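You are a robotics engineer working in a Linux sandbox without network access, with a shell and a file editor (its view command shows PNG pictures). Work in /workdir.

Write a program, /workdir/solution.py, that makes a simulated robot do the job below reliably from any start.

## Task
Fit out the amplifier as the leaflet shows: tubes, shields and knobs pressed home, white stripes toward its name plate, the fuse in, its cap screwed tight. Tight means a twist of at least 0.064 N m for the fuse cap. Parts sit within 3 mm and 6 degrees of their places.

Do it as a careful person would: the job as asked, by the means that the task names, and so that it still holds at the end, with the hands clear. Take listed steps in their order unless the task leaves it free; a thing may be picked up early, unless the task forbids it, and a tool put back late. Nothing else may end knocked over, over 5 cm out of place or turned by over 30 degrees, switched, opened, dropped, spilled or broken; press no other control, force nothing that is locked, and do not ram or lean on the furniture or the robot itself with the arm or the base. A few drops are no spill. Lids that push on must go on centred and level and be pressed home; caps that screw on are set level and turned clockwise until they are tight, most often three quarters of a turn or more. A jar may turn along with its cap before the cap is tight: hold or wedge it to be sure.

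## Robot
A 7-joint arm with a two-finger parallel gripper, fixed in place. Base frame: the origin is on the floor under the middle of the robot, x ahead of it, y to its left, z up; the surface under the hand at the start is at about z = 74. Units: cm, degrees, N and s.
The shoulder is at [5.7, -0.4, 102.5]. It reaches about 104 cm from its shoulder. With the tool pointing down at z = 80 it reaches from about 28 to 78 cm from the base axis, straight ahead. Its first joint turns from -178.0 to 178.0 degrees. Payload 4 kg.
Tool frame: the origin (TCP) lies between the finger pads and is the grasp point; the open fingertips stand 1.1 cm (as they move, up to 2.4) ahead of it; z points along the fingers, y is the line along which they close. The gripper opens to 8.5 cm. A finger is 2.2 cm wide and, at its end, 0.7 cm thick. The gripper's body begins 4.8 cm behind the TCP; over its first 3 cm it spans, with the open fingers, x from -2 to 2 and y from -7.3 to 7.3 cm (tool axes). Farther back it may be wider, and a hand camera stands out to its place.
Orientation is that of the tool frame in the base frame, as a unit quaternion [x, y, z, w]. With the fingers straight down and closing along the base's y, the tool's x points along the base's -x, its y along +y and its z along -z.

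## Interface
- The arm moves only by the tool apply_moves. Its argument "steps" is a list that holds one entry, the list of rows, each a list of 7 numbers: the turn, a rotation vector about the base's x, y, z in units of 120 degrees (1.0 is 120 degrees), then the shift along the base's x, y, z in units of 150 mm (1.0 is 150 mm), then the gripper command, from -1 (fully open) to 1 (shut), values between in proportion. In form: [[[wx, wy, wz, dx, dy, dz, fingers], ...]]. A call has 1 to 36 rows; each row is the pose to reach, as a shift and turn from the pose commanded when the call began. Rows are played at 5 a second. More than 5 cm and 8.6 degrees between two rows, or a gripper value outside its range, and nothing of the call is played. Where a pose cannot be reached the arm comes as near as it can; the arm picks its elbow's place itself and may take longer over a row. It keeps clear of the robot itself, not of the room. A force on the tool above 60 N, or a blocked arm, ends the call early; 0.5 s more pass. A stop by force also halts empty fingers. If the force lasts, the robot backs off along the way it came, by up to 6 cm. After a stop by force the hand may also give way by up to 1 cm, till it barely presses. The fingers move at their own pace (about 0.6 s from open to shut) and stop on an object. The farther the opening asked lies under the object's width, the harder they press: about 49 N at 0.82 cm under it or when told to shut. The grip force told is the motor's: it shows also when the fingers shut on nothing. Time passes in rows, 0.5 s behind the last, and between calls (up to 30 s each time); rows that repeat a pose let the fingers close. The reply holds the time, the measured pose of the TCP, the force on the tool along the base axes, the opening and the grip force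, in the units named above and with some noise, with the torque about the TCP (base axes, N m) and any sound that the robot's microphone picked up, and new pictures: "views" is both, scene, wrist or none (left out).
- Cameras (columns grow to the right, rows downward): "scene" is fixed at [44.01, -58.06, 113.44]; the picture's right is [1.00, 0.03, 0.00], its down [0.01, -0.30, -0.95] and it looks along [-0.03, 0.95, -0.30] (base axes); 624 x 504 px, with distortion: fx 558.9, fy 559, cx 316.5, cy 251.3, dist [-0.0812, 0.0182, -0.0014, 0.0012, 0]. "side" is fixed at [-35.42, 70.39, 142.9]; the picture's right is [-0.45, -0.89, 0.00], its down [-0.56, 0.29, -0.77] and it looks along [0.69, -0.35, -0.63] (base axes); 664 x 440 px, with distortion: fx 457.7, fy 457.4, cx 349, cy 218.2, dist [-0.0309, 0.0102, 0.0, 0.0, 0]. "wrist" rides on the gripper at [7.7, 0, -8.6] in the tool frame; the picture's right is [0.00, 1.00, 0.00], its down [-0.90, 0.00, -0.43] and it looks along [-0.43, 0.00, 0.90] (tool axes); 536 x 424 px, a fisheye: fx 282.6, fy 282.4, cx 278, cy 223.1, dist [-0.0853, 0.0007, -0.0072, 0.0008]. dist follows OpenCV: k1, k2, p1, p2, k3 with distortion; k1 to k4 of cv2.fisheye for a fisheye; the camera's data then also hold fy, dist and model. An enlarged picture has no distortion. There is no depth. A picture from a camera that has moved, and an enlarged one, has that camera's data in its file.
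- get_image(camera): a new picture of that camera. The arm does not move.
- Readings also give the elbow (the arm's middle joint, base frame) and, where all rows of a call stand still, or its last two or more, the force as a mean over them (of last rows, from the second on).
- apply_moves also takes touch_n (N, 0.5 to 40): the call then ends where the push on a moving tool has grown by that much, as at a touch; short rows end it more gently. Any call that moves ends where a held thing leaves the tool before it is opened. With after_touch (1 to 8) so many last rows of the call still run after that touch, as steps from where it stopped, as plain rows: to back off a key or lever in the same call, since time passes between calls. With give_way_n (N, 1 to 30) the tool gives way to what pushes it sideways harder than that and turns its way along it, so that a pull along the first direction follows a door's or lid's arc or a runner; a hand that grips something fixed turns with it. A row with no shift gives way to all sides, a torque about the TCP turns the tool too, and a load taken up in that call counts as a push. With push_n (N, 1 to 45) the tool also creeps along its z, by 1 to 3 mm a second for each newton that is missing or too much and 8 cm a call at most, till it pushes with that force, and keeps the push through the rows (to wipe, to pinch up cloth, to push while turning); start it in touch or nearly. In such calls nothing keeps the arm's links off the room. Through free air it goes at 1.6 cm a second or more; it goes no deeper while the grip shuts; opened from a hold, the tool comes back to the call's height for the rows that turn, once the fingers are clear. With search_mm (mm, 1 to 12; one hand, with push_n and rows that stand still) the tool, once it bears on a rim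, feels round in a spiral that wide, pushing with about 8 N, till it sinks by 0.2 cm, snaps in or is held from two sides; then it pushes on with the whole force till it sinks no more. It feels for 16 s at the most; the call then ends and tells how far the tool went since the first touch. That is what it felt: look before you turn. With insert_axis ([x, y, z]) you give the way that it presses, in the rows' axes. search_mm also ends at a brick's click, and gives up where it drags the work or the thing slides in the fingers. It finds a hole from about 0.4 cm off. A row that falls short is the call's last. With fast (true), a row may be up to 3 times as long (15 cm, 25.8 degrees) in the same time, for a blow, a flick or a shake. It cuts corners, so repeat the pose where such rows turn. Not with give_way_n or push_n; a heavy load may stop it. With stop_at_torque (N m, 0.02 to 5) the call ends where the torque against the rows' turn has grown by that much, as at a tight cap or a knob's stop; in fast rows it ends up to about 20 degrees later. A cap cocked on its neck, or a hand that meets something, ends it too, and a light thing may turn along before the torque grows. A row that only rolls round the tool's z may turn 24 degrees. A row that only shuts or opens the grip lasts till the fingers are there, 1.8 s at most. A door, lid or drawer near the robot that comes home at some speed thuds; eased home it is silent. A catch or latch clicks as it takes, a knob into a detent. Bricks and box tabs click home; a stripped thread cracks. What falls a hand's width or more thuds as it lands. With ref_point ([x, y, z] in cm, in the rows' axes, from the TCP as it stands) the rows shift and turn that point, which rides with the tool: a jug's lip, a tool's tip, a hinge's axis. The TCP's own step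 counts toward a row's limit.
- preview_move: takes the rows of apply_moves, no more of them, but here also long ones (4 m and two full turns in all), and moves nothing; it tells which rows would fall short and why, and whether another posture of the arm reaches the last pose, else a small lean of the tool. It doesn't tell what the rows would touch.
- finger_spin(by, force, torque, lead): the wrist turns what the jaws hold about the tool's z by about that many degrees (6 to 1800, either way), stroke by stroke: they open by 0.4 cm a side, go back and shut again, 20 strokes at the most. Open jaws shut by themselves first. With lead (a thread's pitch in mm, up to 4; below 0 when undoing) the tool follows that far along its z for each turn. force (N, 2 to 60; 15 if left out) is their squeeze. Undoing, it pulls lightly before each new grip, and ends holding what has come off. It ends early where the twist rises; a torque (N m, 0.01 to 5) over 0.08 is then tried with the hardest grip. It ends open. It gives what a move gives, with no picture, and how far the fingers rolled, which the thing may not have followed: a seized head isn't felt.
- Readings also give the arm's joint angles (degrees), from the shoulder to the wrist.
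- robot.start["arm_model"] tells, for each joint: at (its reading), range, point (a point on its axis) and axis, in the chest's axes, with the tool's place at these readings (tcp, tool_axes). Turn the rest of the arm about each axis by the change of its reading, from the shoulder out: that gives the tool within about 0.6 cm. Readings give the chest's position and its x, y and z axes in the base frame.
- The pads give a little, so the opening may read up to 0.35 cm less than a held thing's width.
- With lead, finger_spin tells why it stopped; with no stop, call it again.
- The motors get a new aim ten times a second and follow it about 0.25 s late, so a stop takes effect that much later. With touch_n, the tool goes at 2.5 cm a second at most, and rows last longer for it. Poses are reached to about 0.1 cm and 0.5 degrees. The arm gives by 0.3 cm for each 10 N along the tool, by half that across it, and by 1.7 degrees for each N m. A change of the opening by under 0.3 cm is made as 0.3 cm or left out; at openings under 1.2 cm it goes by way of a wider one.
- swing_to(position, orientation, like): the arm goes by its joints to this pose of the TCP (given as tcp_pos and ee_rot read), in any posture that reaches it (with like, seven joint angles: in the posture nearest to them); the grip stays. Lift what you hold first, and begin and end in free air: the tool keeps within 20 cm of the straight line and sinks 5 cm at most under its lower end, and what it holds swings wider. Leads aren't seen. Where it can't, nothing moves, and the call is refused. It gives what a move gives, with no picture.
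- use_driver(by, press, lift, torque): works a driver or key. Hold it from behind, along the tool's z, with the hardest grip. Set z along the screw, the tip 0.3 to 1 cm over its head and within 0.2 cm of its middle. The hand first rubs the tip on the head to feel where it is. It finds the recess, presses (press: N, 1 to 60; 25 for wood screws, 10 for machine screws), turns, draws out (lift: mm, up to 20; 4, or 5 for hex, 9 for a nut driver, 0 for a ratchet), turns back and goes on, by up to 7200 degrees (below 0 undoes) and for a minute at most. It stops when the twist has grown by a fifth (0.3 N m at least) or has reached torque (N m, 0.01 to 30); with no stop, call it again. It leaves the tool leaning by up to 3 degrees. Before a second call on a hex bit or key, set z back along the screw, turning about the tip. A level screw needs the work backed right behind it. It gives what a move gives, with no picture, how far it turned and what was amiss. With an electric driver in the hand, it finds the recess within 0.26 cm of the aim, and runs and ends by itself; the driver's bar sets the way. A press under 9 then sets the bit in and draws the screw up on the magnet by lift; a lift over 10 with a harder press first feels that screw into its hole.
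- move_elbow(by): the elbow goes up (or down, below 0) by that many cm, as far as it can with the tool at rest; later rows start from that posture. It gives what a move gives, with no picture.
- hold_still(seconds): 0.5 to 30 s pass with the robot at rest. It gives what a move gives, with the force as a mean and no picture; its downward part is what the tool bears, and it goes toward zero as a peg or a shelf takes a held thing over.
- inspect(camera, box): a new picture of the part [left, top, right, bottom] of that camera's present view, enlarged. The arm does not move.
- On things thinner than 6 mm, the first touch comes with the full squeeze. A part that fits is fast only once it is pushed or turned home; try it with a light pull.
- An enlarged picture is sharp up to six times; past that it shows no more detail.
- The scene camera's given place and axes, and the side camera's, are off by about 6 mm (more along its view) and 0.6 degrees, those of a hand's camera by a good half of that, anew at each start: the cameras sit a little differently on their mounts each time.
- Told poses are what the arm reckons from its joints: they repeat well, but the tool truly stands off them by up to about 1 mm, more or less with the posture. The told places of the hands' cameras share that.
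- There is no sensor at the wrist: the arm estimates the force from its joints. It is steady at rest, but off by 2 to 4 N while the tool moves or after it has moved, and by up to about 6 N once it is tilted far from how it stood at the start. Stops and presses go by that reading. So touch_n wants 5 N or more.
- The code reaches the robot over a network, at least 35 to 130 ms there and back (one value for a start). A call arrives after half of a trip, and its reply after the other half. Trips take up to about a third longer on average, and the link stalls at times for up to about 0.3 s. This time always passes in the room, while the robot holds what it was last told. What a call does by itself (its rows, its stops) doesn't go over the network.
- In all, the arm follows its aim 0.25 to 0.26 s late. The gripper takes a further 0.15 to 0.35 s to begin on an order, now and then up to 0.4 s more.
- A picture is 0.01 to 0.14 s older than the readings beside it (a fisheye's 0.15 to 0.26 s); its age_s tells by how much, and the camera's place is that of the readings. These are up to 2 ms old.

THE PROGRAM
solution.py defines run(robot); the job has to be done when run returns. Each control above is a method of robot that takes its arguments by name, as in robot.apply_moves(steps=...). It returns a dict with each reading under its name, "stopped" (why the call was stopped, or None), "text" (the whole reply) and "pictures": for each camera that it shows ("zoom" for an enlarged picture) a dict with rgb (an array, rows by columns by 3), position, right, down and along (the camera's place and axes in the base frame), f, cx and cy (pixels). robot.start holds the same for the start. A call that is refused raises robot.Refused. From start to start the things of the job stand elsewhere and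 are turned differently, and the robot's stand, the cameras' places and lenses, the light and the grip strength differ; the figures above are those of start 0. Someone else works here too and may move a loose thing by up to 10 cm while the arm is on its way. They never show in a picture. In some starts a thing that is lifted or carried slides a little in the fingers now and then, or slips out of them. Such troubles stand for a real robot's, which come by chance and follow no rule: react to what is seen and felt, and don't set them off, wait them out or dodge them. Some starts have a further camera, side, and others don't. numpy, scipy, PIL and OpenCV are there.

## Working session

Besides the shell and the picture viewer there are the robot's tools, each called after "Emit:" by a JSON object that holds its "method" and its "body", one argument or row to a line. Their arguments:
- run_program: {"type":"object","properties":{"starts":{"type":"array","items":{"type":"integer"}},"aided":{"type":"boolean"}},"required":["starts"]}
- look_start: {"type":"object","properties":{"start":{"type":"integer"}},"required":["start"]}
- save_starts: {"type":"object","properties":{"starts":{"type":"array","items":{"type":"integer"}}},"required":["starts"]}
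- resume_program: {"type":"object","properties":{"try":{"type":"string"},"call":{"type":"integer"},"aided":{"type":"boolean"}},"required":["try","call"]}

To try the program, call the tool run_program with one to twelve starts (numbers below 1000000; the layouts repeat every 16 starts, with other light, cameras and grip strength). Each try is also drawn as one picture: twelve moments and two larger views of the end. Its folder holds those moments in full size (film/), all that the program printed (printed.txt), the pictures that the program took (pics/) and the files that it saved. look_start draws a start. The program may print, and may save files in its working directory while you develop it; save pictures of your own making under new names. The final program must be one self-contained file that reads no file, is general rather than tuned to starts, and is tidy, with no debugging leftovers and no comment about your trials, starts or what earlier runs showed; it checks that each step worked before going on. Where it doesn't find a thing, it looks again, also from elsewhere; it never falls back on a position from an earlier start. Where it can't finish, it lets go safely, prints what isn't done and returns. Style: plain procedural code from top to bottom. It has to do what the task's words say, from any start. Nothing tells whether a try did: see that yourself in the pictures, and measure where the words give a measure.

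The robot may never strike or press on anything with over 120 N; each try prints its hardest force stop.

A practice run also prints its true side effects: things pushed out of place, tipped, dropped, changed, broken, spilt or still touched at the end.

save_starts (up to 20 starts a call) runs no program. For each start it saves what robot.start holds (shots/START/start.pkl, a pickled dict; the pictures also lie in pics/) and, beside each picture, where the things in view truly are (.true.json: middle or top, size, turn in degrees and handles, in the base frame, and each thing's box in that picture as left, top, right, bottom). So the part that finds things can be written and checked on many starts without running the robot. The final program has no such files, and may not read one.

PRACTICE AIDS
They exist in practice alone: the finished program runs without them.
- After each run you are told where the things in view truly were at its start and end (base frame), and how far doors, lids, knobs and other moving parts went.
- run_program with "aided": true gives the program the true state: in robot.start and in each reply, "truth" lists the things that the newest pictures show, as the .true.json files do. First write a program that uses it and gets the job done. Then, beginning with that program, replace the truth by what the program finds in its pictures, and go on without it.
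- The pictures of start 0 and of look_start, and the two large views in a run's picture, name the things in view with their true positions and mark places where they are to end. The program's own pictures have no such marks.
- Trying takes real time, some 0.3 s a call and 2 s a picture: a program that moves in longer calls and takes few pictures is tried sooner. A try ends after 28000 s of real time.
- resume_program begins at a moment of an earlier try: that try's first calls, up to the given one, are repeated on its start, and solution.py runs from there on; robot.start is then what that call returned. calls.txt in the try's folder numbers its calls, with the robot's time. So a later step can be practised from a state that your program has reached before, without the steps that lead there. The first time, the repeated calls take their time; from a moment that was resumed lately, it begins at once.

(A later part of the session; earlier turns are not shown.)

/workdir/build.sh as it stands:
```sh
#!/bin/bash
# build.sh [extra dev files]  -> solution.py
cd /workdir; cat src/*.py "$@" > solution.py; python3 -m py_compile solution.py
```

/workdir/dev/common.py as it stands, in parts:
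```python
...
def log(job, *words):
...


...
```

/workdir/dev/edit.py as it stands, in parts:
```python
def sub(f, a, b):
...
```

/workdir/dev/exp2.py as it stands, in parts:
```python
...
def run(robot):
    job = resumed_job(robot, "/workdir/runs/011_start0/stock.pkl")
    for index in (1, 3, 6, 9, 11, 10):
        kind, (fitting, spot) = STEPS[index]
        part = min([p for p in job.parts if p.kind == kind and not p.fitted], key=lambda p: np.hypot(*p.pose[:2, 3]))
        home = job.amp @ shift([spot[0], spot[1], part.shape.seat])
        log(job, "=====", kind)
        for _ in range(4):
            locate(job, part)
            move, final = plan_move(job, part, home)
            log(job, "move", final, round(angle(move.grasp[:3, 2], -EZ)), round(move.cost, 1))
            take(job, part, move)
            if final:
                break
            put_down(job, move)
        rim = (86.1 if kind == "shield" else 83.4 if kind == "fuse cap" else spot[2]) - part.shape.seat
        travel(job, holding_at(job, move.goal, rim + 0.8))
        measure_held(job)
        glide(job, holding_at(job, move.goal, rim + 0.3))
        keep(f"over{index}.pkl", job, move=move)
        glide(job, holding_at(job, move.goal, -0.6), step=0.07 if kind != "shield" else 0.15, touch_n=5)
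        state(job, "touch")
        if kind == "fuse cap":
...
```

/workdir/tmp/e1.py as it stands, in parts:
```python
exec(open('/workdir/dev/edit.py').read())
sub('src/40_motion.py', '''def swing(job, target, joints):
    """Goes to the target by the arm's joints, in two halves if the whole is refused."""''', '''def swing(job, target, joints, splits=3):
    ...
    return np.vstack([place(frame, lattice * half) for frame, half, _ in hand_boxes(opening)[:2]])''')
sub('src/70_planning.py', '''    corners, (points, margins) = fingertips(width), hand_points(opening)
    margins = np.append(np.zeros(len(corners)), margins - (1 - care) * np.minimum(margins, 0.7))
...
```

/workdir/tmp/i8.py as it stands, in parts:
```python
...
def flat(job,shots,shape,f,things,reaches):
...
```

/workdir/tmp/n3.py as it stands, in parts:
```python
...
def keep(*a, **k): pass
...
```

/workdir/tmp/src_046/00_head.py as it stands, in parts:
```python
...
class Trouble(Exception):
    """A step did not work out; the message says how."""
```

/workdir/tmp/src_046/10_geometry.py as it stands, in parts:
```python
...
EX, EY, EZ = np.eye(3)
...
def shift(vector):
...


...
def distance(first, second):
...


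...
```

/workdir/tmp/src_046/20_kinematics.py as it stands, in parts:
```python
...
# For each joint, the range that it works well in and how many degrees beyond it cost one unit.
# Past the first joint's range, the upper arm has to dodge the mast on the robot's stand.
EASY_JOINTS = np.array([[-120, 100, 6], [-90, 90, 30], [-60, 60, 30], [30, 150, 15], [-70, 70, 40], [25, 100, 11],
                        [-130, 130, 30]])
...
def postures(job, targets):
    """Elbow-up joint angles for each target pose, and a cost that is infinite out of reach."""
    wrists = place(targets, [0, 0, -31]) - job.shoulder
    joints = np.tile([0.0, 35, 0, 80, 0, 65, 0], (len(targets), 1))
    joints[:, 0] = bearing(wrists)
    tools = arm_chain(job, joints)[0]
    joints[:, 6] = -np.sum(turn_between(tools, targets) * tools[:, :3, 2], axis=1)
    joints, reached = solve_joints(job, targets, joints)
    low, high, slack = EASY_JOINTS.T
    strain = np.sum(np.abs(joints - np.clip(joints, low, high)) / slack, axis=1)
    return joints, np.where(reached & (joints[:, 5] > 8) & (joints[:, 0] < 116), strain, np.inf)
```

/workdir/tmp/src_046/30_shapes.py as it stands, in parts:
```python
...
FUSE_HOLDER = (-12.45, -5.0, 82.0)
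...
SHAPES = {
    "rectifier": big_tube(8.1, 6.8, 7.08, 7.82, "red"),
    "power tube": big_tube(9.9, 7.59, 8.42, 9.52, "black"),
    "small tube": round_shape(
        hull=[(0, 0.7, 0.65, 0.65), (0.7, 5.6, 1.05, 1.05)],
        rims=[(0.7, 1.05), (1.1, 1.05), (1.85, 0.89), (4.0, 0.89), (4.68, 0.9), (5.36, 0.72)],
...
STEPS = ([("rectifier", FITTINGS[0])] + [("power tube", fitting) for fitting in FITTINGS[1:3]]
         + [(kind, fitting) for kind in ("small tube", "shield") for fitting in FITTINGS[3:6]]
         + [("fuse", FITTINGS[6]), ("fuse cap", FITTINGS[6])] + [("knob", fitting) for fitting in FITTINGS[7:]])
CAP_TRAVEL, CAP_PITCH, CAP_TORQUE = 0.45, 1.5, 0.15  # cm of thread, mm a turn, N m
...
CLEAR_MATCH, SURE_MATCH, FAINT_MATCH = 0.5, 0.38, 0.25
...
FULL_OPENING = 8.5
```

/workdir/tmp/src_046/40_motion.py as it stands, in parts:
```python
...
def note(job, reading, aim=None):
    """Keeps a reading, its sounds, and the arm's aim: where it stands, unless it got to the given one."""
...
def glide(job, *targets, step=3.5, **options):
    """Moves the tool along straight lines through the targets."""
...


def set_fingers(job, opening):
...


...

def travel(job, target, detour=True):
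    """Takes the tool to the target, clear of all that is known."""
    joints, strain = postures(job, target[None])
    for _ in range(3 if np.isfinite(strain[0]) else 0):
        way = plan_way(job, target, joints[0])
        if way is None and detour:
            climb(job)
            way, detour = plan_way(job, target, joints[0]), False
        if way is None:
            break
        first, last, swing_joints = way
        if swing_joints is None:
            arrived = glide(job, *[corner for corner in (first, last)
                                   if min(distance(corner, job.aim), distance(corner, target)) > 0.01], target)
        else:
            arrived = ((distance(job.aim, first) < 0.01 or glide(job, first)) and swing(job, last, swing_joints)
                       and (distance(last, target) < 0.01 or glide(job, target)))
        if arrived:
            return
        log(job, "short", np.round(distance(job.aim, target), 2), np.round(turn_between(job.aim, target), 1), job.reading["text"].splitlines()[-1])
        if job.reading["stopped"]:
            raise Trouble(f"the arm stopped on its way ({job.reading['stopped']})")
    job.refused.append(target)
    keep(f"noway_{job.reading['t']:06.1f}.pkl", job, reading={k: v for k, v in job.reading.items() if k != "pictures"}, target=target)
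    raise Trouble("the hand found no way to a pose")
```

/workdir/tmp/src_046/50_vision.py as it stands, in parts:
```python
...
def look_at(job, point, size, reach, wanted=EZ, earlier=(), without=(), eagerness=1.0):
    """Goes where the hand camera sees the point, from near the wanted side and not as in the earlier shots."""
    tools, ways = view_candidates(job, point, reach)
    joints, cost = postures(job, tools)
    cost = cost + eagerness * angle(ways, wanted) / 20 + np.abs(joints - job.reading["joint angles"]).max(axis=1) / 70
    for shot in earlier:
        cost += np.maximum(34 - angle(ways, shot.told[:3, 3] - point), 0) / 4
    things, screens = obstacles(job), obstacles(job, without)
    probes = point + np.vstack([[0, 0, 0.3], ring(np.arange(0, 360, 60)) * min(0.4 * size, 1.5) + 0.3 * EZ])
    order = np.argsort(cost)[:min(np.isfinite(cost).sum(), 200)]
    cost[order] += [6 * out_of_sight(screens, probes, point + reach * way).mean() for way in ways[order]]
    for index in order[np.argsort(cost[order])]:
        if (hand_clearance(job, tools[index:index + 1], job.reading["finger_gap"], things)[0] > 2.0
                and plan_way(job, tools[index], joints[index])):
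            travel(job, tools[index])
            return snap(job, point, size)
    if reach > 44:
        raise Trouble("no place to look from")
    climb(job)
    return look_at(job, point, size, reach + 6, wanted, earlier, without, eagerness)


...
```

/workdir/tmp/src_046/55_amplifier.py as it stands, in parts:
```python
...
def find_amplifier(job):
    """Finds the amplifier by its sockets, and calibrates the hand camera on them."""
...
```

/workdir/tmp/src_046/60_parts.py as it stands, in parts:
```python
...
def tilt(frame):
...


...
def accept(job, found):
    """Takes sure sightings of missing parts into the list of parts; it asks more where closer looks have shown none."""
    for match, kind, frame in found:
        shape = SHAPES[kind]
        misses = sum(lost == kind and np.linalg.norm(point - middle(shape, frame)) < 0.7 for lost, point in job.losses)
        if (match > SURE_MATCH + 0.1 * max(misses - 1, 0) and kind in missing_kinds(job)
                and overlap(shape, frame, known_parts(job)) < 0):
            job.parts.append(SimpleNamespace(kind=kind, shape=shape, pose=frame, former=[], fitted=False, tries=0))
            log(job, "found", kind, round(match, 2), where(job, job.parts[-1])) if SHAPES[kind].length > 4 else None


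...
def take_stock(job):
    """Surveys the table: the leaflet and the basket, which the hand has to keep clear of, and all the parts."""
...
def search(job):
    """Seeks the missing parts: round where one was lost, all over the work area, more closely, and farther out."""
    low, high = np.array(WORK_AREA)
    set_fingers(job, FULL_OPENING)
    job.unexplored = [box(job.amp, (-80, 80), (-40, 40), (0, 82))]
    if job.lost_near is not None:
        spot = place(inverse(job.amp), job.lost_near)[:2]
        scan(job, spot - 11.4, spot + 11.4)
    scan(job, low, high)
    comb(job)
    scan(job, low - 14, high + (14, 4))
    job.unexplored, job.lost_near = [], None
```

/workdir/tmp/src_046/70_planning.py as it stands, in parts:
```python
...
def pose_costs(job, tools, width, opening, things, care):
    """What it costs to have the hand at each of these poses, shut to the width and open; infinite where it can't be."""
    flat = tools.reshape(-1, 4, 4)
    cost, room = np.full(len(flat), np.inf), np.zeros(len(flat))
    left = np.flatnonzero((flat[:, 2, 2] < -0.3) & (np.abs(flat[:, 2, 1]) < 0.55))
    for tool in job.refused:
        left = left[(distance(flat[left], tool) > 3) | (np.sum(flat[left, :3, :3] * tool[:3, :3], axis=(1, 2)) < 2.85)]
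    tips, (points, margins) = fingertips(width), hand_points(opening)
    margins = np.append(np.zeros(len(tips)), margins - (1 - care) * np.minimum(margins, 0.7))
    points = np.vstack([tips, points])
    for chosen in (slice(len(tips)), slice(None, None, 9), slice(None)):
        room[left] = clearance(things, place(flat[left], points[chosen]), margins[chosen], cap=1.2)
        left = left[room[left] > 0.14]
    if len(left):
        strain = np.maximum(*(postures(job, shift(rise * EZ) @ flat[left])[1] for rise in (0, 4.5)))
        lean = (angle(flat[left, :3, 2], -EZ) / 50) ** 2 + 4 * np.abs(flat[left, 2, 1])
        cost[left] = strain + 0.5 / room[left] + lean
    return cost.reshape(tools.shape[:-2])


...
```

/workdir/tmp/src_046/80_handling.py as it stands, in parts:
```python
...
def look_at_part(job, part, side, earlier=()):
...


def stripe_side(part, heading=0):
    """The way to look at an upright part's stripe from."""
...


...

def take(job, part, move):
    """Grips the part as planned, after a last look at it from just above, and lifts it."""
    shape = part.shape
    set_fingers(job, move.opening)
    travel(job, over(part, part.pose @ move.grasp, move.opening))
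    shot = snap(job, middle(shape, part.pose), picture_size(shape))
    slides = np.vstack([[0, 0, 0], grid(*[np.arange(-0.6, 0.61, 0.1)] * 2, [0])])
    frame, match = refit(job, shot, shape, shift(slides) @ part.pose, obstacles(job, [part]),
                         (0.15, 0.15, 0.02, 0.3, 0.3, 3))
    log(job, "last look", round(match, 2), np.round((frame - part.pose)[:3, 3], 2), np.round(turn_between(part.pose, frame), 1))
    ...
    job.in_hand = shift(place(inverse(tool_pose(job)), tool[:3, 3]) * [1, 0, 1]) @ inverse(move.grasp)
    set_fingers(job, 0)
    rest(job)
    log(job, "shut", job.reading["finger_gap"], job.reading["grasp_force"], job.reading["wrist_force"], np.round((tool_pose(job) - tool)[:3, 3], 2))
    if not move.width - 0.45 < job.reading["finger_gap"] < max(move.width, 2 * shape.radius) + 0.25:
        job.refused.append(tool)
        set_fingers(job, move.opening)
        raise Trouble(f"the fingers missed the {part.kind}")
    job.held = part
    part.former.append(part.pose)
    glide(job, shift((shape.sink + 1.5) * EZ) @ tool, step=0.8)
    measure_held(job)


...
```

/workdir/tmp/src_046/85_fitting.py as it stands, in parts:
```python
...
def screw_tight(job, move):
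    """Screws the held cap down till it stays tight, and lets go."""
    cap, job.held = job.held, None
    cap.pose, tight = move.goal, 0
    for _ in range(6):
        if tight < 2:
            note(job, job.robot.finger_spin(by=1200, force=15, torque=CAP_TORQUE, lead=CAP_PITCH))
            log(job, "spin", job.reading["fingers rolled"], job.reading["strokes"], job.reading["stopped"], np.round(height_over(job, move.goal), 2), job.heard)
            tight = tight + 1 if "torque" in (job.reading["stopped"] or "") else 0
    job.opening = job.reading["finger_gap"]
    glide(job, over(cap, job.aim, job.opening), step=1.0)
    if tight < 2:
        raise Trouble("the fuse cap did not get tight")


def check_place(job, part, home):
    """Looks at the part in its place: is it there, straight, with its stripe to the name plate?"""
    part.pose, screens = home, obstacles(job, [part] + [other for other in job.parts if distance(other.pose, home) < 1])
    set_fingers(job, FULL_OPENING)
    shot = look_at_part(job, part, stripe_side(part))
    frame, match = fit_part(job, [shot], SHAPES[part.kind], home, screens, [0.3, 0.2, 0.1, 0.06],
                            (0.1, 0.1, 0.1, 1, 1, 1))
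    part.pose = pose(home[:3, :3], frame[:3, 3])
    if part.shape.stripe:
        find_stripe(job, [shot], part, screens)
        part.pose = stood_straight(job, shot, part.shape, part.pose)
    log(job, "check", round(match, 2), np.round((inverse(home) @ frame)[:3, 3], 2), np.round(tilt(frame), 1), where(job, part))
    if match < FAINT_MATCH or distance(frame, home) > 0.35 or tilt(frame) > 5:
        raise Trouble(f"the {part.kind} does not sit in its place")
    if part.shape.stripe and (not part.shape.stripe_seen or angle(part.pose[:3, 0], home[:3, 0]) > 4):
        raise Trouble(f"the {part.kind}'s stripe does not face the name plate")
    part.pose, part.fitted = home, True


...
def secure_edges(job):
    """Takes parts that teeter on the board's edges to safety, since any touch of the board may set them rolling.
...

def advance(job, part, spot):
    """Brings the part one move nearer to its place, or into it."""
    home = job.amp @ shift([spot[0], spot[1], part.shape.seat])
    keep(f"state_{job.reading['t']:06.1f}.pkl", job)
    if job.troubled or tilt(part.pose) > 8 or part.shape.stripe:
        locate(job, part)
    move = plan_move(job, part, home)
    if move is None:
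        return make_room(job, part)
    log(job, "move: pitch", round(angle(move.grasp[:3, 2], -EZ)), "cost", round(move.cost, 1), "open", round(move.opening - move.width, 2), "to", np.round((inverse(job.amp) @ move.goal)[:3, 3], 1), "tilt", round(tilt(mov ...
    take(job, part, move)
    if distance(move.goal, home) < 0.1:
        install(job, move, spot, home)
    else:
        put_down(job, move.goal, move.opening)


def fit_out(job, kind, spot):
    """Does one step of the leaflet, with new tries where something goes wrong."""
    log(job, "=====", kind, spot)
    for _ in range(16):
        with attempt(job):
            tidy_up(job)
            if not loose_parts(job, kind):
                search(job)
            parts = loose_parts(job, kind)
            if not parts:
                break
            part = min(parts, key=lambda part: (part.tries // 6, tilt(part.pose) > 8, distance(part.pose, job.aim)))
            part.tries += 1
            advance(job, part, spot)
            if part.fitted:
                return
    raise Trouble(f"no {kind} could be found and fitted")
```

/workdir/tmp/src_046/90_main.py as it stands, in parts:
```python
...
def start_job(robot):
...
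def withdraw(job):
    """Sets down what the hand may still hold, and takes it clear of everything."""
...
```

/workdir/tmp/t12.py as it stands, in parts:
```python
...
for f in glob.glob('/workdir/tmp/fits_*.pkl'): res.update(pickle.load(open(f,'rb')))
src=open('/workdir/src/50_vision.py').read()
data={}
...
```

```bash
cd /workdir && cat dev/edit.py
python3 - <<'EOF'
import sys; sys.path.insert(0,'dev')
from edit import sub
sub('src/20_kinematics.py', """# Past the first joint's range, the upper arm has to dodge the mast on the robot's stand.
""", """# Past the first joint's range, the upper arm has to dodge the mast on the robot's stand; the steeper it is, the sooner.
""")
sub('src/20_kinematics.py', """    strain = np.sum(np.abs(joints - np.clip(joints, low, high)) / slack, axis=1)
""", """    high = high - np.outer(np.clip(45 - joints[:, 1], 0, 18), np.eye(7)[0])
    strain = np.sum(np.abs(joints - np.clip(joints, low, high)) / slack, axis=1)
""")
sub('src/40_motion.py', """def travel(job, target, detour=True):
    \"\"\"Takes the tool to the target, clear of all that is known.\"\"\"
    joints, strain = postures(job, target[None])
""", """def failed_before(job, tools):
    \"\"\"Which of these poses of the tool are, but for their height, much like one that has failed.\"\"\"
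    failed = np.reshape(job.refused, (-1, 1, 4, 4))
    near = np.linalg.norm((tools - failed)[..., :2, 3], axis=-1) < 3
    return np.any(near & (np.sum((tools * failed)[..., :3, :3], axis=(2, 3)) > 2.85), axis=0)


def travel(job, target, detour=True):
    \"\"\"Takes the tool to the target, clear of all that is known.\"\"\"
    joints, strain = postures(job, target[None])
    failure = "the hand found no way to a pose"
""")
sub('src/40_motion.py', """        if job.reading["stopped"]:
            raise Trouble(f"the arm stopped on its way ({job.reading['stopped']})")
    job.refused.append(target)
    raise Trouble("the hand found no way to a pose")
""", """        log(job, "not arrived", job.reading["stopped"], job.reading["joint angles"])
        if job.reading["stopped"] and "robot's body" not in job.reading["stopped"]:
            failure = f"the arm stopped on its way ({job.reading['stopped']})"
            break
    job.refused.append(target)
    raise Trouble(failure)
""")
sub('src/50_vision.py', """    for shot in earlier:
        cost += np.maximum(34""", """    cost += 8 * failed_before(job, tools)
    for shot in earlier:
        cost += np.maximum(34""")
sub('src/70_planning.py', """    left = np.flatnonzero((flat[:, 2, 2] < -0.3) & (np.abs(flat[:, 2, 1]) < 0.55))
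    for tool in job.refused:
        left = left[(distance(flat[left], tool) > 3) | (np.sum(flat[left, :3, :3] * tool[:3, :3], axis=(1, 2)) < 2.85)]
""", """    left = np.flatnonzero((flat[:, 2, 2] < -0.3) & (np.abs(flat[:, 2, 1]) < 0.55) & ~failed_before(job, flat))
""")
sub('src/60_parts.py', """            job.parts.append(SimpleNamespace(kind=kind, shape=shape, pose=frame, former=[], fitted=False, tries=0))
""", """            job.parts.append(SimpleNamespace(kind=kind, shape=shape, pose=frame, former=[], tries=0,
                                             seated=False, fitted=False))
""")
EOF
grep -n "refused" src/*.py
```

```text
def sub(f, a, b):
    f = '/workdir/' + f if not f.startswith('/') else f
    s = open(f).read(); assert s.count(a) == 1, (f, s.count(a), a); open(f, 'w').write(s.replace(a, b))
src/40_motion.py:82:    """Goes to the target by the arm's joints, in two halves if the whole is refused; tells whether it got there."""
src/40_motion.py:151:    failed = np.reshape(job.refused, (-1, 1, 4, 4))
src/40_motion.py:179:    job.refused.append(target)
src/70_planning.py:53:    for tool in job.refused:
src/80_handling.py:80:        job.refused.append(tool)
src/80_handling.py:91:        job.refused.append(tool)
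src/80_handling.py:184:        job.refused.append(holding_at(job, goal))
src/90_main.py:8:                          troubled=False, bystanders=[], refused=[], losses=[], offsets=[],Traceback (most recent call last):
  File "<stdin>", line 25, in <module>
  File "/workdir/dev/edit.py", line 3, in sub
    s = open(f).read(); assert s.count(a) == 1, (f, s.count(a), a); open(f, 'w').write(s.replace(a, b))
                               ^^^^^^^^^^^^^^^
AssertionError: ('/workdir/src/40_motion.py', 0, '        if job.reading["stopped"]:\n            raise Trouble(f"the arm stopped on its way ({job.reading[\'stopped\']})")\n    job.refused.append(target)\n    raise Trouble("the hand found no way to a pose")\n')
```

```bash
cd /workdir && sed -n 140,185p src/40_motion.py
```

```text
def climb(job):
    """Takes the hand aloft; if that way seems to have no room, it feels its way up first."""
    target = aloft(job, bearing(job.aim[:3, 3]))
    if plan_way(job, target, postures(job, target[None])[0][0]) is None:
        glide(job, raised(job, job.aim, np.array(job.reading["joint angles"]), 8)[0], step=0.4, touch_n=8)
    travel(job, target, detour=False)


def failed_before(job, tools):
    """Which of these poses of the tool are, but for their height, much like one that has failed."""
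    failed = np.reshape(job.refused, (-1, 1, 4, 4))
    near = np.linalg.norm((tools - failed)[..., :2, 3], axis=-1) < 3
    return np.any(near & (np.sum((tools * failed)[..., :3, :3], axis=(2, 3)) > 2.85), axis=0)


def travel(job, target, detour=True):
    """Takes the tool to the target, clear of all that is known."""
    joints, strain = postures(job, target[None])
    failure = "the hand found no way to a pose"
    for _ in range(3 if np.isfinite(strain[0]) else 0):
        way = plan_way(job, target, joints[0])
        if way is None and detour:
            climb(job)
            way, detour = plan_way(job, target, joints[0]), False
        if way is None:
            break
        first, last, swing_joints = way
        if swing_joints is None:
            arrived = glide(job, *[corner for corner in (first, last)
                                   if min(distance(corner, job.aim), distance(corner, target)) > 0.01], target)
        else:
            arrived = ((distance(job.aim, first) < 0.01 or glide(job, first)) and swing(job, last, swing_joints)
                       and (distance(last, target) < 0.01 or glide(job, target)))
        if arrived:
            return
        log(job, "short", np.round(distance(job.aim, target), 2), np.round(turn_between(job.aim, target), 1), job.reading["text"].splitlines()[-1])
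        if job.reading["stopped"]:
            raise Trouble(f"the arm stopped on its way ({job.reading['stopped']})")
    job.refused.append(target)
    keep(f"noway_{job.reading['t']:06.1f}.pkl", job, reading={k: v for k, v in job.reading.items() if k != "pictures"}, target=target)
    raise Trouble("the hand found no way to a pose")
```

```bash
cd /workdir && python3 - <<'EOF'
import sys; sys.path.insert(0,'dev')
from edit import sub
sub('src/40_motion.py', """        if job.reading["stopped"]:
            raise Trouble(f"the arm stopped on its way ({job.reading['stopped']})")
""", """        if job.reading["stopped"] and "robot's body" not in job.reading["stopped"]:
            failure = f"the arm stopped on its way ({job.reading['stopped']})"
            break
""")
sub('src/40_motion.py', """    raise Trouble("the hand found no way to a pose")
""", """    raise Trouble(failure)
""")
sub('src/50_vision.py', """    for shot in earlier:
        cost += np.maximum(34""", """    cost += 8 * failed_before(job, tools)
    for shot in earlier:
        cost += np.maximum(34""")
sub('src/70_planning.py', """    left = np.flatnonzero((flat[:, 2, 2] < -0.3) & (np.abs(flat[:, 2, 1]) < 0.55))
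    for tool in job.refused:
        left = left[(distance(flat[left], tool) > 3) | (np.sum(flat[left, :3, :3] * tool[:3, :3], axis=(1, 2)) < 2.85)]
""", """    left = np.flatnonzero((flat[:, 2, 2] < -0.3) & (np.abs(flat[:, 2, 1]) < 0.55) & ~failed_before(job, flat))
""")
sub('src/60_parts.py', """            job.parts.append(SimpleNamespace(kind=kind, shape=shape, pose=frame, former=[], fitted=False, tries=0))
""", """            job.parts.append(SimpleNamespace(kind=kind, shape=shape, pose=frame, former=[], tries=0,
                                             unchecked=False, fitted=False))
""")
sub('src/80_handling.py', """def take(job, part, move):
""", """def unscrew(job):
    \"\"\"Turns the gripped cap off the fuse holder, and keeps hold of it.\"\"\"
    note(job, job.robot.finger_spin(by=-1800, force=15, torque=2 * CAP_TORQUE, lead=-CAP_PITCH))
    log(job, "unscrewed", job.reading["text"].replace("\\n", "; "))
    if job.reading["finger_gap"] > SHAPES["fuse cap"].width + 0.3:
        job.opening = job.reading["finger_gap"]
        raise Trouble("the fuse cap did not come off")


def take(job, part, move):
""")
sub('src/80_handling.py', """    job.held = part
    part.former.append(part.pose)
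    glide(job, shift((shape.sink + 1.5) * EZ) @ tool, step=0.8)
""", """    if part.kind == "fuse cap" and distance(part.pose, job.amp @ shift(FUSE_HOLDER)) < 2:
        unscrew(job)
        tool = job.aim
    job.held = part
    part.former.append(part.pose)
    glide(job, shift((shape.sink + 1.5) * EZ) @ tool, step=0.8)
""")
sub('src/85_fitting.py', """    set_fingers(job, FULL_OPENING)
    shot = look_at_part(job, part, stripe_side(part))
    frame, match""", """    part.unchecked = True
    set_fingers(job, FULL_OPENING)
    shot = look_at_part(job, part, stripe_side(part))
    part.unchecked = False
    frame, match""")
sub('src/85_fitting.py', """    if match < FAINT_MATCH or distance(frame, home) > 0.35 or tilt(frame) > 5:
""", """    if match < FAINT_MATCH or np.any(np.abs(frame - home)[:3, 3] > (0.5, 0.5, 0.3)) or tilt(frame) > 5:
""")
sub('src/85_fitting.py', """def advance(job, part, spot):
    \"\"\"Brings the part one move nearer to its place, or into it.\"\"\"
    home = job.amp @ shift([spot[0], spot[1], part.shape.seat])
    keep(f"state_{job.reading['t']:06.1f}.pkl", job)
""", """def advance(job, part, spot, home):
    \"\"\"Brings the part one move nearer to its place, or into it.\"\"\"
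    keep(f"state_{job.reading['t']:06.1f}.pkl", job)
    if part.unchecked:
        return check_place(job, part, home)
""")
sub('src/85_fitting.py', """    log(job, "=====", kind, spot)
""", """    log(job, "=====", kind, spot)
    home = job.amp @ shift([spot[0], spot[1], SHAPES[kind].seat])
""")
sub('src/85_fitting.py', """            part = min(parts, key=lambda part: (part.tries // 6, tilt(part.pose) > 8, distance(part.pose, job.aim)))
            part.tries += 1
            advance(job, part, spot)
""", """            part = min(parts, key=lambda part: (distance(part.pose, home) > 2, part.tries // 6, tilt(part.pose) > 8,
                                                distance(part.pose, job.aim)))
            part.tries += 1
            advance(job, part, spot, home)
""")
EOF
grep -n '"check"' runs/028_*/log.txt runs/030_*/log.txt 2>/dev/null | head -3; grep -h " check " runs/0*/log.txt | python3 -c "
import sys,re,numpy as np
rows=[]
for l in sys.stdin:
    m=re.search(r'check ([\d.-]+) \[(.*?)\] ([\d.]+)',l)
    if m: rows.append([float(m[1]),*map(float,m[2].split()),float(m[3])])
a=np.array(rows); print(len(a)); print(np.percentile(a,[0,0.5,2,50,98,99.5,100],axis=0).round(2))"; cat dev/quick.py | head -40; cat dev/stress.py
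```

```text
687
[[ 0.31 -0.13 -0.08 -0.05  0.  ]
 [ 0.35 -0.11 -0.06 -0.04  0.  ]
 [ 0.37 -0.08 -0.05 -0.03  0.  ]
 [ 0.61 -0.01  0.02  0.01  0.1 ]
 [ 0.79  0.06  0.08  0.05  0.3 ]
 [ 0.81  0.07  0.1   0.06  0.4 ]
 [ 0.84  0.1   0.12  0.07  0.5 ]]
import glob


def stocked_job(robot):
    """Skips the survey: takes the stock that an earlier run of the same start saved."""
    job = start_job(robot)
    for number in range(16):
        s = pickle.load(open(f"/workdir/shots/{number}/start.pkl", "rb"))
        if np.allclose(s["joint angles"], robot.start["joint angles"], atol=0.3) and np.abs(s["pictures"]["wrist"]["rgb"].astype(float) - robot.start["pictures"]["wrist"]["rgb"]).mean() < 8:
            break
    else:
        raise SystemExit("unknown start")
    d = pickle.load(open(sorted(glob.glob(f"/workdir/runs/0*_start{number}/stock.pkl"))[-1], "rb"))
    job.amp, job.camera_error, job.bystanders, job.unexplored = d["amp"], d["camera_error"], d["bystanders"], []
    job.parts = [SimpleNamespace(kind=p["kind"], shape=SHAPES[p["kind"]], pose=p["pose"], fitted=False, tries=0) for p in d["parts"]]
    job.number = number
    return job




_take, _start_job, _fit_out = take, start_job, fit_out


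def start_job(robot):
    job = _start_job(robot)
    job.rng = np.random.default_rng(int(robot.start["pictures"]["wrist"]["rgb"].astype(int).sum()))
    job.drops = ["fuse"] + list(job.rng.choice(["rectifier", "power tube", "small tube", "fuse cap", "knob", "shield"], 2, replace=False, p=[.15, .15, .3, .2, .1, .1]))
    log(job, "drops", job.drops)
    return job


def take(job, part, move):
    _take(job, part, move)
    if part.kind in job.drops and (job.rng.random() < 0.6 or tilt(part.pose) < 8):
        job.drops.remove(part.kind)
        step = np.append(job.rng.uniform(-1.5, 1.5, 2), job.rng.uniform(0.5, 4))
        glide(job, shift(step) @ job.aim @ turn(EY, job.rng.uniform(-4, 4)))
        job.held = None
        set_fingers(job, job.reading["finger_gap"] + 1.0)
        log(job, "DROPPED", part.kind, where(job, part), np.round(step, 1))
        keep(f"drop_{job.reading['t']:06.1f}.pkl", job)
        lose(job, part, job.aim[:3, 3], f"{part.kind} dropped on purpose")


def fit_out(job, kind, spot):
    try:
        _fit_out(job, kind, spot)
    except Trouble as trouble:
        print("FAILED", trouble)
        log(job, "FAILED", trouble)
        if kind in missing_kinds(job):
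            job.parts.append(SimpleNamespace(kind=kind, shape=SHAPES[kind], pose=job.amp @ shift([spot[0], spot[1], SHAPES[kind].seat]), fitted=True, tries=0))
        job.lost_near = None
```

```bash
cd /workdir && for f in runs/02[1278]_*/log.txt runs/030_*/log.txt; do grep " spin " $f | grep -v foot | awk -v f=$(dirname $f) '{s=s" "$3; t+=$3} END{if(t) print f, t, "|", s}'; done | head -60; grep -h " spin " runs/028_start115/log.txt | grep -v foot
```

```text
runs/021_start17 1071 |  940.0 129.0 2.0
runs/021_start19 1073 |  940.0 130.0 3.0
runs/021_start21 1073 |  1030.0 41.0 2.0
runs/021_start23 1066 |  920.0 144.0 2.0
runs/021_start24 1055 |  930.0 123.0 2.0
runs/021_start25 1075 |  1030.0 43.0 2.0
runs/021_start27 1073 |  1030.0 41.0 2.0
runs/021_start30 1080 |  1031.0 47.0 2.0
runs/022_start26 1075 |  880.0 193.0 2.0
runs/022_start28 1073 |  890.0 181.0 2.0
runs/022_start29 1074 |  1030.0 42.0 2.0
runs/022_start31 1087 |  860.0 225.0 2.0
runs/022_start34 1054 |  860.0 193.0 1.0
runs/022_start35 1071 |  940.0 129.0 2.0
runs/022_start39 1046 |  900.0 144.0 2.0
runs/022_start42 1074 |  1030.0 42.0 2.0
runs/022_start44 1075 |  1030.0 43.0 2.0
runs/022_start47 1067 |  940.0 125.0 2.0
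runs/027_start100 1071 |  940.0 129.0 2.0
runs/027_start101 1085 |  890.0 193.0 2.0
runs/027_start102 1075 |  1030.0 43.0 2.0
runs/027_start103 1073 |  890.0 181.0 2.0
runs/027_start105 1073 |  890.0 181.0 2.0
runs/027_start109 1079 |  1030.0 47.0 2.0
runs/027_start96 1085 |  890.0 193.0 2.0
runs/027_start97 1077 |  920.0 155.0 2.0
runs/027_start98 1071 |  940.0 129.0 2.0
runs/028_start104 1071 |  940.0 129.0 2.0
runs/028_start115 1077 |  920.0 155.0 2.0
runs/028_start116 1071 |  940.0 129.0 2.0
runs/028_start119 1066 |  920.0 144.0 2.0
runs/028_start120 1071 |  940.0 129.0 2.0
runs/028_start122 1074 |  1030.0 42.0 2.0
runs/028_start123 1083 |  900.0 181.0 2.0
runs/028_start124 1074 |  1030.0 42.0 2.0
runs/028_start126 1075 |  880.0 193.0 2.0
runs/028_start127 1081 |  860.0 219.0 2.0
runs/030_start144 1074 |  1030.0 42.0 2.0
runs/030_start145 1071 |  940.0 129.0 2.0
runs/030_start147 1081 |  860.0 219.0 2.0
runs/030_start149 1074 |  1030.0 42.0 2.0
runs/030_start151 1065 |  920.0 143.0 2.0
runs/030_start153 1073 |  900.0 171.0 2.0
runs/030_start155 1075 |  1030.0 43.0 2.0
runs/030_start156 1075 |  1030.0 43.0 2.0
runs/030_start158 1074 |  1030.0 42.0 2.0
1417.7 spin 920.0 6 None 0.13 
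1444.2 spin 155.0 4 the twist at the wrist rose to the torque asked for 0.06 
1455.6 spin 2.0 2 the twist at the wrist rose to the torque asked for 0.08 
```

```bash
cd /workdir && python3 - <<'EOF'
import sys; sys.path.insert(0,'dev')
from edit import sub
sub('src/85_fitting.py', """    cap.pose, tight = move.goal, 0
""", """    cap.pose, tight, turns = move.goal, 0, 0
""")
sub('src/85_fitting.py', """            tight = tight + 1 if "torque" in (job.reading["stopped"] or "") else 0
""", """            tight = tight + 1 if "torque" in (job.reading["stopped"] or "") else 0
            turns += job.reading["fingers rolled"] / 360
""")
sub('src/85_fitting.py', """    if tight < 2:
        raise Trouble("the fuse cap did not get tight")
""", """    if tight < 2 or turns * CAP_PITCH / 10 < CAP_TRAVEL / 2:
        raise Trouble("the fuse cap did not screw down tight")
""")
EOF
cat > dev/recap.py <<'EOF'


_check_place, _look_at_part = check_place, look_at_part
FORCED = {"look": 1, "check": 1}


def look_at_part(job, part, side, earlier=()):
    if part.unchecked and part.kind == "fuse cap" and FORCED["look"]:
        FORCED["look"] -= 1
        raise Trouble("look failed on purpose")
    return _look_at_part(job, part, side, earlier)


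def check_place(job, part, home):
    _check_place(job, part, home)
    if part.kind == "fuse cap" and FORCED["check"]:
        FORCED["check"] -= 1
        part.fitted = False
        raise Trouble("check failed on purpose")


def run(robot):
    job = start_job(robot)
    find_amplifier(job)
    take_stock(job)
    secure_edges(job)
    for kind, (_, spot) in STEPS[9:11]:
        fit_out(job, kind, spot)
    withdraw(job)
EOF
./build.sh dev/common.py dev/recap.py
```

```text
(no output)
```

Emit:
{"method": "run_program", "body": {
  "starts": [280,5,13]
}}

```text
start 280: the program ran to its end; ended at 760 s after 272 calls; force stops 0; side effects: none; picture: runs/049_start280/film.png
truly, at the start (base frame, cm): glass fuse middle [47.0, 15.2, 76.8], turned -45.0 degrees; rectifier tube middle [5.4, 74.4, 75.6], turned 14.0 degrees; black power tube middle [-0.4, 53.8, 76.8], turned 37.0 degrees; black power tube middle [13.1, 70.4, 80.6], turned -45.0 degrees; small glass tube middle [7.4, 54.8, 78.7], turned -45.0 degrees; tube shield middle [33.9, 19.8, 76.6], turned -29.0 degrees; small glass tube middle [12.7, 60.1, 78.7], turned -45.0 degrees; tube shield middle [38.6, 17.7, 76.6], turned -137.0 degrees; small glass tube middle [18.0, 65.4, 78.7], turned -45.0 degrees; tube shield middle [41.0, 59.9, 75.4], turned 107.0 degrees; control knob middle [47.3, 10.4, 76.1], turned 60.0 degrees; control knob middle [58.2, 31.6, 76.1], turned -19.0 degrees; fuse cap middle [39.6, 8.1, 75.1], turned -140.0 degrees; amplifier board middle [30.1, 42.8, 75.3], turned -45.0 degrees; amplifier chassis middle [30.1, 42.8, 81.2], turned -45.0 degrees
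truly, at the end (base frame, cm): rectifier tube middle [5.4, 74.4, 75.6], turned 14.0 degrees; black power tube middle [-0.4, 53.8, 76.8], turned 37.0 degrees; black power tube middle [13.1, 70.4, 80.6], turned -45.0 degrees; small glass tube middle [7.4, 54.8, 78.7], turned -45.0 degrees; tube shield middle [33.9, 19.8, 76.6], turned -29.0 degrees; small glass tube middle [12.7, 60.1, 78.7], turned -45.0 degrees; tube shield middle [38.6, 17.7, 76.6], turned -137.0 degrees; small glass tube middle [18.0, 65.4, 78.7], turned -45.0 degrees; tube shield middle [41.0, 59.9, 75.4], turned 107.0 degrees; control knob middle [47.3, 10.4, 76.1], turned 60.0 degrees; control knob middle [58.2, 31.6, 76.1], turned -19.0 degrees; fuse cap middle [17.7, 48.1, 82.3], turned 30.0 degrees; amplifier chassis middle [30.1, 42.8, 81.2], turned -45.0 degrees; amplifier board middle [30.1, 42.8, 75.3], turned -45.0 degrees
Setback: look failed on purpose.
Setback: check failed on purpose.
Setback: the fuse cap did not come off.

start 5: the program ran to its end; ended at 746 s after 274 calls; force stops 0; side effects: none; picture: runs/049_start5/film.png
truly, at the start (base frame, cm): glass fuse middle [44.0, -22.5, 76.8], turned -90.0 degrees; rectifier tube middle [58.2, 49.6, 75.6], turned 89.0 degrees; black power tube middle [37.8, 25.6, 76.8], turned -164.0 degrees; black power tube middle [59.0, 40.5, 80.6], turned -90.0 degrees; small glass tube middle [44.0, 33.5, 78.7], turned -90.0 degrees; tube shield middle [51.3, -16.5, 76.6], turned -54.0 degrees; small glass tube middle [51.5, 33.5, 78.7], turned -90.0 degrees; tube shield middle [38.3, -15.2, 76.6], turned 121.0 degrees; small glass tube middle [59.0, 33.5, 78.7], turned -90.0 degrees; tube shield middle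 [64.1, -12.3, 76.6], turned 21.0 degrees; control knob middle [42.0, -29.7, 75.1], turned -8.0 degrees; control knob middle [64.1, -22.0, 76.1], turned 10.0 degrees; fuse cap middle [39.5, -22.6, 76.3], turned -123.0 degrees; amplifier chassis middle [51.5, 9.0, 81.2], turned -90.0 degrees; amplifier board middle [51.5, 9.0, 75.3], turned -90.0 degrees
truly, at the end (base frame, cm): glass fuse middle [46.4, 21.5, 81.8], turned 150.0 degrees; rectifier tube middle [58.2, 49.6, 75.6], turned 89.0 degrees; black power tube middle [37.7, 25.6, 76.8], turned -164.0 degrees; black power tube middle [59.0, 40.5, 80.6], turned -90.0 degrees; small glass tube middle [44.0, 33.5, 78.7], turned -90.0 degrees; tube shield middle [51.5, -16.4, 76.6], turned 28.0 degrees; small glass tube middle [51.5, 33.5, 78.7], turned -90.0 degrees; tube shield middle [38.6, -14.7, 76.6], turned 43.0 degrees; small glass tube middle [59.0, 33.5, 78.7], turned -90.0 degrees; tube shield middle [64.3, -12.7, 76.6], turned -66.0 degrees; control knob middle [42.0, -29.7, 75.1], turned -8.0 degrees; control knob middle [64.1, -22.0, 76.1], turned 10.0 degrees; fuse cap middle [46.4, 21.5, 82.3], turned 120.0 degrees; amplifier chassis middle [51.5, 9.0, 81.2], turned -90.0 degrees; amplifier board middle [51.5, 9.0, 75.3], turned -90.0 degrees; amplifier leaflet middle [81.6, 7.5, 87.3], turned -97.0 degrees
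Setback: look failed on purpose.
Setback: check failed on purpose.
Setback: the fuse cap did not come off.

start 13: the program ran to its end; ended at 761 s after 273 calls; force stops 0; side effects: none; picture: runs/049_start13/film.png
truly, at the start (base frame, cm): rectifier tube middle [18.6, 71.5, 75.6], turned 141.0 degrees; black power tube middle [10.3, 50.6, 76.8], turned -134.0 degrees; black power tube middle [23.7, 66.8, 80.6], turned -45.0 degrees; small glass tube middle [18.0, 51.3, 78.7], turned -45.0 degrees; tube shield middle [38.4, 22.8, 76.6], turned 83.0 degrees; small glass tube middle [23.3, 56.6, 78.7], turned -45.0 degrees; tube shield middle [31.3, 30.5, 76.6], turned 45.0 degrees; small glass tube middle [28.6, 61.9, 78.7], turned -45.0 degrees; tube shield middle [61.5, 45.1, 75.4], turned -134.0 degrees; control knob middle [49.1, 18.3, 76.1], turned 69.0 degrees; control knob middle [54.0, 47.8, 75.5], turned 44.0 degrees; fuse cap middle [67.4, -2.4, 75.2], turned 136.0 degrees; amplifier chassis middle [40.6, 39.3, 81.2], turned -45.0 degrees; amplifier board middle [40.6, 39.3, 75.3], turned -45.0 degrees
truly, at the end (base frame, cm): rectifier tube middle [18.6, 71.5, 75.6], turned 141.0 degrees; black power tube middle [10.3, 50.6, 76.8], turned -134.0 degrees; black power tube middle [23.7, 66.8, 80.6], turned -45.0 degrees; small glass tube middle [18.0, 51.3, 78.7], turned -45.0 degrees; tube shield middle [38.4, 22.8, 76.6], turned 83.0 degrees; small glass tube middle [23.3, 56.6, 78.7], turned -45.0 degrees; tube shield middle [31.3, 30.5, 76.6], turned 45.0 degrees; small glass tube middle [28.6, 61.9, 78.7], turned -45.0 degrees; tube shield middle [61.5, 45.1, 75.4], turned -134.0 degrees; control knob middle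 [49.1, 18.3, 76.1], turned 69.0 degrees; control knob middle [53.9, 47.9, 75.4], turned 43.0 degrees; fuse cap middle [28.3, 44.5, 82.3], turned 9.0 degrees; amplifier chassis middle [40.6, 39.3, 81.2], turned -45.0 degrees; amplifier board middle [40.6, 39.3, 75.3], turned -45.0 degrees
Setback: look failed on purpose.
Setback: check failed on purpose.
Setback: the fuse cap did not come off.
```

```bash
cd /workdir && for s in 280 5 13; do echo == $s; sed -n '/===== fuse cap/,$p' runs/049_start$s/log.txt | cut -c1-520 | grep -v "last look\|held\|located" | tail -22; done
```

```text
== 280
 310.1 move: pitch 0 cost 3.0 open 1.1 to [-12.4  -5.   80.8] tilt 0
 331.9 shut 2.26 43.8 [1.2, -1.9, -0.6] [-0.    0.04 -0.05]
 355.5 touch [-12.47, -4.97, 81.35] F [-0.3, 0.5, -0.4] T [0.07, 0.04, 0.26] gap 2.26 stop: stopped in row 25: the force on the tool changed by as much as was asked; the commanded pose now lies on the row's line, as far along as the tool got []
 419.7 spin 921.0 6 None 0.02 
 445.1 spin 151.0 3 the twist at the wrist rose to the torque asked for -0.06 
 457.1 spin 2.0 2 the twist at the wrist rose to the torque asked for -0.06 
 459.9 TROUBLE look failed on purpose
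 470.7 check 0.75 [-0.07  0.03  0.01] 0.2 foot [-12.52, -4.97, 80.81] tilt 0.0 az 0 spin 0.0
 470.7 TROUBLE check failed on purpose
 479.7 foot [-12.48, -4.95, 80.82] tilt 0.0 az 0 spin -0.0
 479.7 move: pitch 0 cost 3.2 open 1.1 to [-12.4  -5.   80.8] tilt 0
 494.0 shut 2.22 44.4 [-1.8, -0.2, 1.1] [-0.02  0.03  0.  ]
 569.0 unscrewed t: 569.0; tcp_pos: [17.65, 48.04, 84.05]; ee_rot: [0.793, -0.609, -0.005, -0.002]; wrist_force: [0.7, -0.9, 0.7]; mean force: [0.6, -0.9, 0.74]; ft_torque: [0.13, 0.1, -0.07]; finger_gap: 3.43; grasp_force: 0.1; joint angles: [42.5, 54.7, -62.3, 92.5, 52.2, 65.6, 167.1]; elbow: [31.69, 22.27, 127.19]; chest position: [-0.01, 0.01, 102.49]; chest axes: [[1.0, 0.0, 0.0], [0.0, 1.0, 0.0], [0.0, 0.0, 1.0]]; fingers rolled: -930.0; strokes: 6
 569.0 TROUBLE the fuse cap did not come off
 582.1 foot [-12.61, -5.06, 81.0] tilt 0.0 az 0 spin -0.0
 582.1 move: pitch 0 cost 3.2 open 1.1 to [-12.4  -5.   80.8] tilt 0
 594.0 shut 2.22 44.5 [0.8, -1.3, 1.0] [ 0.04 -0.07 -0.05]
 637.8 touch [-12.49, -5.01, 81.41] F [0.9, 1.4, -0.1] T [-0.06, 0.21, 0.0] gap 2.18 stop: stopped in row 25: the force on the tool changed by as much as was asked; the commanded pose now lies on the row's line, as far along as the tool got []
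 705.3 spin 930.0 6 None 0.14 
 730.6 spin 143.0 3 the twist at the wrist rose to the torque asked for 0.11 
 742.0 spin 2.0 2 the twist at the wrist rose to the torque asked for 0.12 
 752.5 check 0.8 [-0.04  0.04  0.02] 0.1 foot [-12.49, -4.96, 80.82] tilt 0.0 az 0 spin 0.0
== 5
 309.6 move: pitch 0 cost 3.0 open 1.1 to [-12.5  -5.   80.8] tilt 0
 330.7 shut 2.24 39.8 [1.2, -0.4, 1.2] [-0.   -0.05  0.02]
 353.7 touch [-12.45, -4.96, 81.37] F [-0.2, -0.2, 2.5] T [-0.04, -0.02, 0.21] gap 2.24 stop: stopped in row 25: the force on the tool changed by as much as was asked; the commanded pose now lies on the row's line, as far along as the tool got []
 419.1 spin 1030.0 6 None 0.11 
 441.7 spin 42.0 2 the twist at the wrist rose to the torque asked for 0.11 
 453.1 spin 2.0 2 the twist at the wrist rose to the torque asked for 0.11 
 455.7 TROUBLE look failed on purpose
 465.0 check 0.76 [-0.04  0.01 -0.01] 0.1 foot [-12.49, -4.99, 80.79] tilt 0.0 az 0 spin -0.0
 465.0 TROUBLE check failed on purpose
 474.4 foot [-12.45, -5.0, 80.81] tilt 0.0 az 0 spin -0.0
 474.4 move: pitch 0 cost 3.2 open 1.1 to [-12.5  -5.   80.8] tilt 0
 489.0 shut 2.24 40.0 [2.4, 0.4, 0.6] [ 0.01 -0.06 -0.01]
 558.4 unscrewed t: 558.4; tcp_pos: [46.43, 21.51, 84.02]; ee_rot: [-0.463, 0.886, 0.004, 0.003]; wrist_force: [-0.4, -1.7, 0.2]; mean force: [-0.4, -1.73, 0.2]; ft_torque: [0.09, 0.01, 0.14]; finger_gap: 3.45; grasp_force: 0.1; joint angles: [-6.0, 48.1, -56.5, 100.0, 46.6, 58.1, 167.1]; elbow: [36.7, -4.11, 131.0]; chest position: [0.02, -0.0, 102.49]; chest axes: [[1.0, 0.0, 0.0], [0.0, 1.0, 0.0], [0.0, 0.0, 1.0]]; fingers rolled: -820.0; strokes: 6
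 558.4 TROUBLE the fuse cap did not come off
 571.2 foot [-12.51, -5.01, 80.83] tilt 0.0 az 0 spin -0.0
 571.2 move: pitch 0 cost 3.2 open 1.1 to [-12.5  -5.   80.8] tilt 0
 585.7 shut 2.24 39.7 [-0.7, 0.0, -1.1] [ 0.02  0.04 -0.02]
 630.0 touch [-12.45, -5.01, 81.4] F [1.7, -1.1, 0.0] T [0.33, 0.39, 0.15] gap 2.24 stop: stopped in row 25: the force on the tool changed by as much as was asked; the commanded pose now lies on the row's line, as far along as the tool got []
 695.2 spin 1030.0 6 None 0.08 
 718.5 spin 41.0 2 the twist at the wrist rose to the torque asked for 0.1 
 729.7 spin 2.0 2 the twist at the wrist rose to the torque asked for 0.12 
 739.0 check 0.74 [-0.02 -0.02 -0.02] 0.2 foot [-12.47, -5.02, 80.78] tilt 0.0 az 0 spin -0.0
== 13
 314.4 move: pitch 0 cost 3.0 open 1.1 to [-12.4  -5.   80.8] tilt 0
 336.6 shut 2.26 42.9 [0.6, 0.0, 0.8] [ 0.01  0.02 -0.01]
 359.2 touch [-12.5, -4.98, 81.37] F [1.6, 0.6, -0.5] T [-0.1, 0.22, 0.15] gap 2.26 stop: stopped in row 25: the force on the tool changed by as much as was asked; the commanded pose now lies on the row's line, as far along as the tool got []
 423.0 spin 1030.0 6 None 0.0 
 445.5 spin 32.0 2 the twist at the wrist rose to the torque asked for 0.09 
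 457.0 spin 2.0 2 the twist at the wrist rose to the torque asked for 0.1 
 459.9 TROUBLE look failed on purpose
 471.4 check 0.75 [-0.06  0.06  0.03] 0.1 foot [-12.51, -4.94, 80.83] tilt 0.0 az 0 spin 0.0
 471.4 TROUBLE check failed on purpose
 480.6 foot [-12.52, -4.98, 80.81] tilt 0.0 az 0 spin 0.0
 480.6 move: pitch 0 cost 3.2 open 1.1 to [-12.4  -5.   80.8] tilt 0
 493.1 shut 2.26 43.1 [-1.0, -1.2, 0.9] [-0.01 -0.02 -0.01]
 565.7 unscrewed t: 565.7; tcp_pos: [28.31, 44.58, 84.04]; ee_rot: [-0.675, 0.738, 0.002, 0.003]; wrist_force: [-0.2, 0.9, 0.8]; mean force: [-0.18, 0.93, 1.04]; ft_torque: [-0.29, 0.14, -0.06]; finger_gap: 3.43; grasp_force: 0.1; joint angles: [32.6, 51.5, -55.4, 91.6, 46.7, 62.1, 164.2]; elbow: [33.89, 16.91, 129.09]; chest position: [0.01, -0.0, 102.45]; chest axes: [[1.0, 0.0, 0.0], [0.0, 1.0, 0.0], [0.0, 0.0, 1.0]]; fingers rolled: -850.0; strokes: 6
 565.7 TROUBLE the fuse cap did not come off
 578.7 foot [-12.53, -4.95, 80.72] tilt 0.0 az 0 spin 0.0
 578.7 move: pitch 0 cost 3.2 open 1.1 to [-12.4  -5.   80.8] tilt 0
 594.8 shut 2.26 43.0 [-0.1, 0.0, 1.9] [-0.03  0.02  0.02]
 640.9 touch [-12.47, -5.0, 81.36] F [2.0, 0.6, 0.4] T [-0.14, 0.43, 0.27] gap 2.26 stop: stopped in row 25: the force on the tool changed by as much as was asked; the commanded pose now lies on the row's line, as far along as the tool got []
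 705.7 spin 1030.0 6 None 0.03 
 728.4 spin 32.0 2 the twist at the wrist rose to the torque asked for 0.05 
 740.1 spin 2.0 2 the twist at the wrist rose to the torque asked for 0.06 
 751.8 check 0.76 [-0.06  0.07  0.03] 0.1 foot [-12.51, -4.93, 80.83] tilt 0.0 az 0 spin 0.0
```

```bash
cd /workdir && python3 - <<'EOF'
import sys; sys.path.insert(0,'dev')
from edit import sub
sub('src/80_handling.py', """    note(job, job.robot.finger_spin(by=-1800, force=15, torque=2 * CAP_TORQUE, lead=-CAP_PITCH))
    log(job, "unscrewed", job.reading["text"].replace("\\n", "; "))
    if job.reading["finger_gap"] > SHAPES["fuse cap"].width + 0.3:
        job.opening = job.reading["finger_gap"]
        raise Trouble("the fuse cap did not come off")
""", """    for _ in range(4):
        note(job, job.robot.finger_spin(by=-1200, force=15, torque=2 * CAP_TORQUE, lead=-CAP_PITCH))
        log(job, "unscrewed", job.reading["fingers rolled"], job.reading["finger_gap"], job.reading["stopped"])
        if job.reading["finger_gap"] < SHAPES["fuse cap"].width + 0.3:
            return
    job.opening = job.reading["finger_gap"]
    raise Trouble("the fuse cap did not come off")
""")
EOF
./build.sh dev/common.py && cat dev/brief.py
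```

```text
"""python3 dev/brief.py 021 : the lines of the logs that matter"""
import sys, glob, re
for run in sorted(sum((glob.glob(f'/workdir/runs/{a}*') for a in sys.argv[1:]), []), key=lambda r: int(r.split('start')[1])):
    print('##', run.split('/')[-1]); step = ''
    for line in open(run + '/log.txt') if glob.glob(run + '/log.txt') else ():
        w = line.split()
        if '=====' in line: step = ' '.join(w[2:5])
        low = w[1] in ('held', 'located', 'check') and float(next(x for x in w[2:] if re.fullmatch(r'-?[\d.]+', x))) < {'held': 0.22, 'located': 0.42, 'check': 0.3}[w[1]]
        low |= w[1] == 'last' and float(w[3]) < 0.33
        low |= w[1] == 'found' and float(next(x for x in w[2:] if re.fullmatch(r'-?[\d.]+', x))) < 0.42
        if low or re.search(r'TROUBLE|secure|short|search_mm|on top|met |text|thud|crack|slid', line):
            print(f'[{step}]', re.sub(r'stopped in row \d+: |; the commanded.*| T \[.*?\]', '', line.strip())[:170])
```

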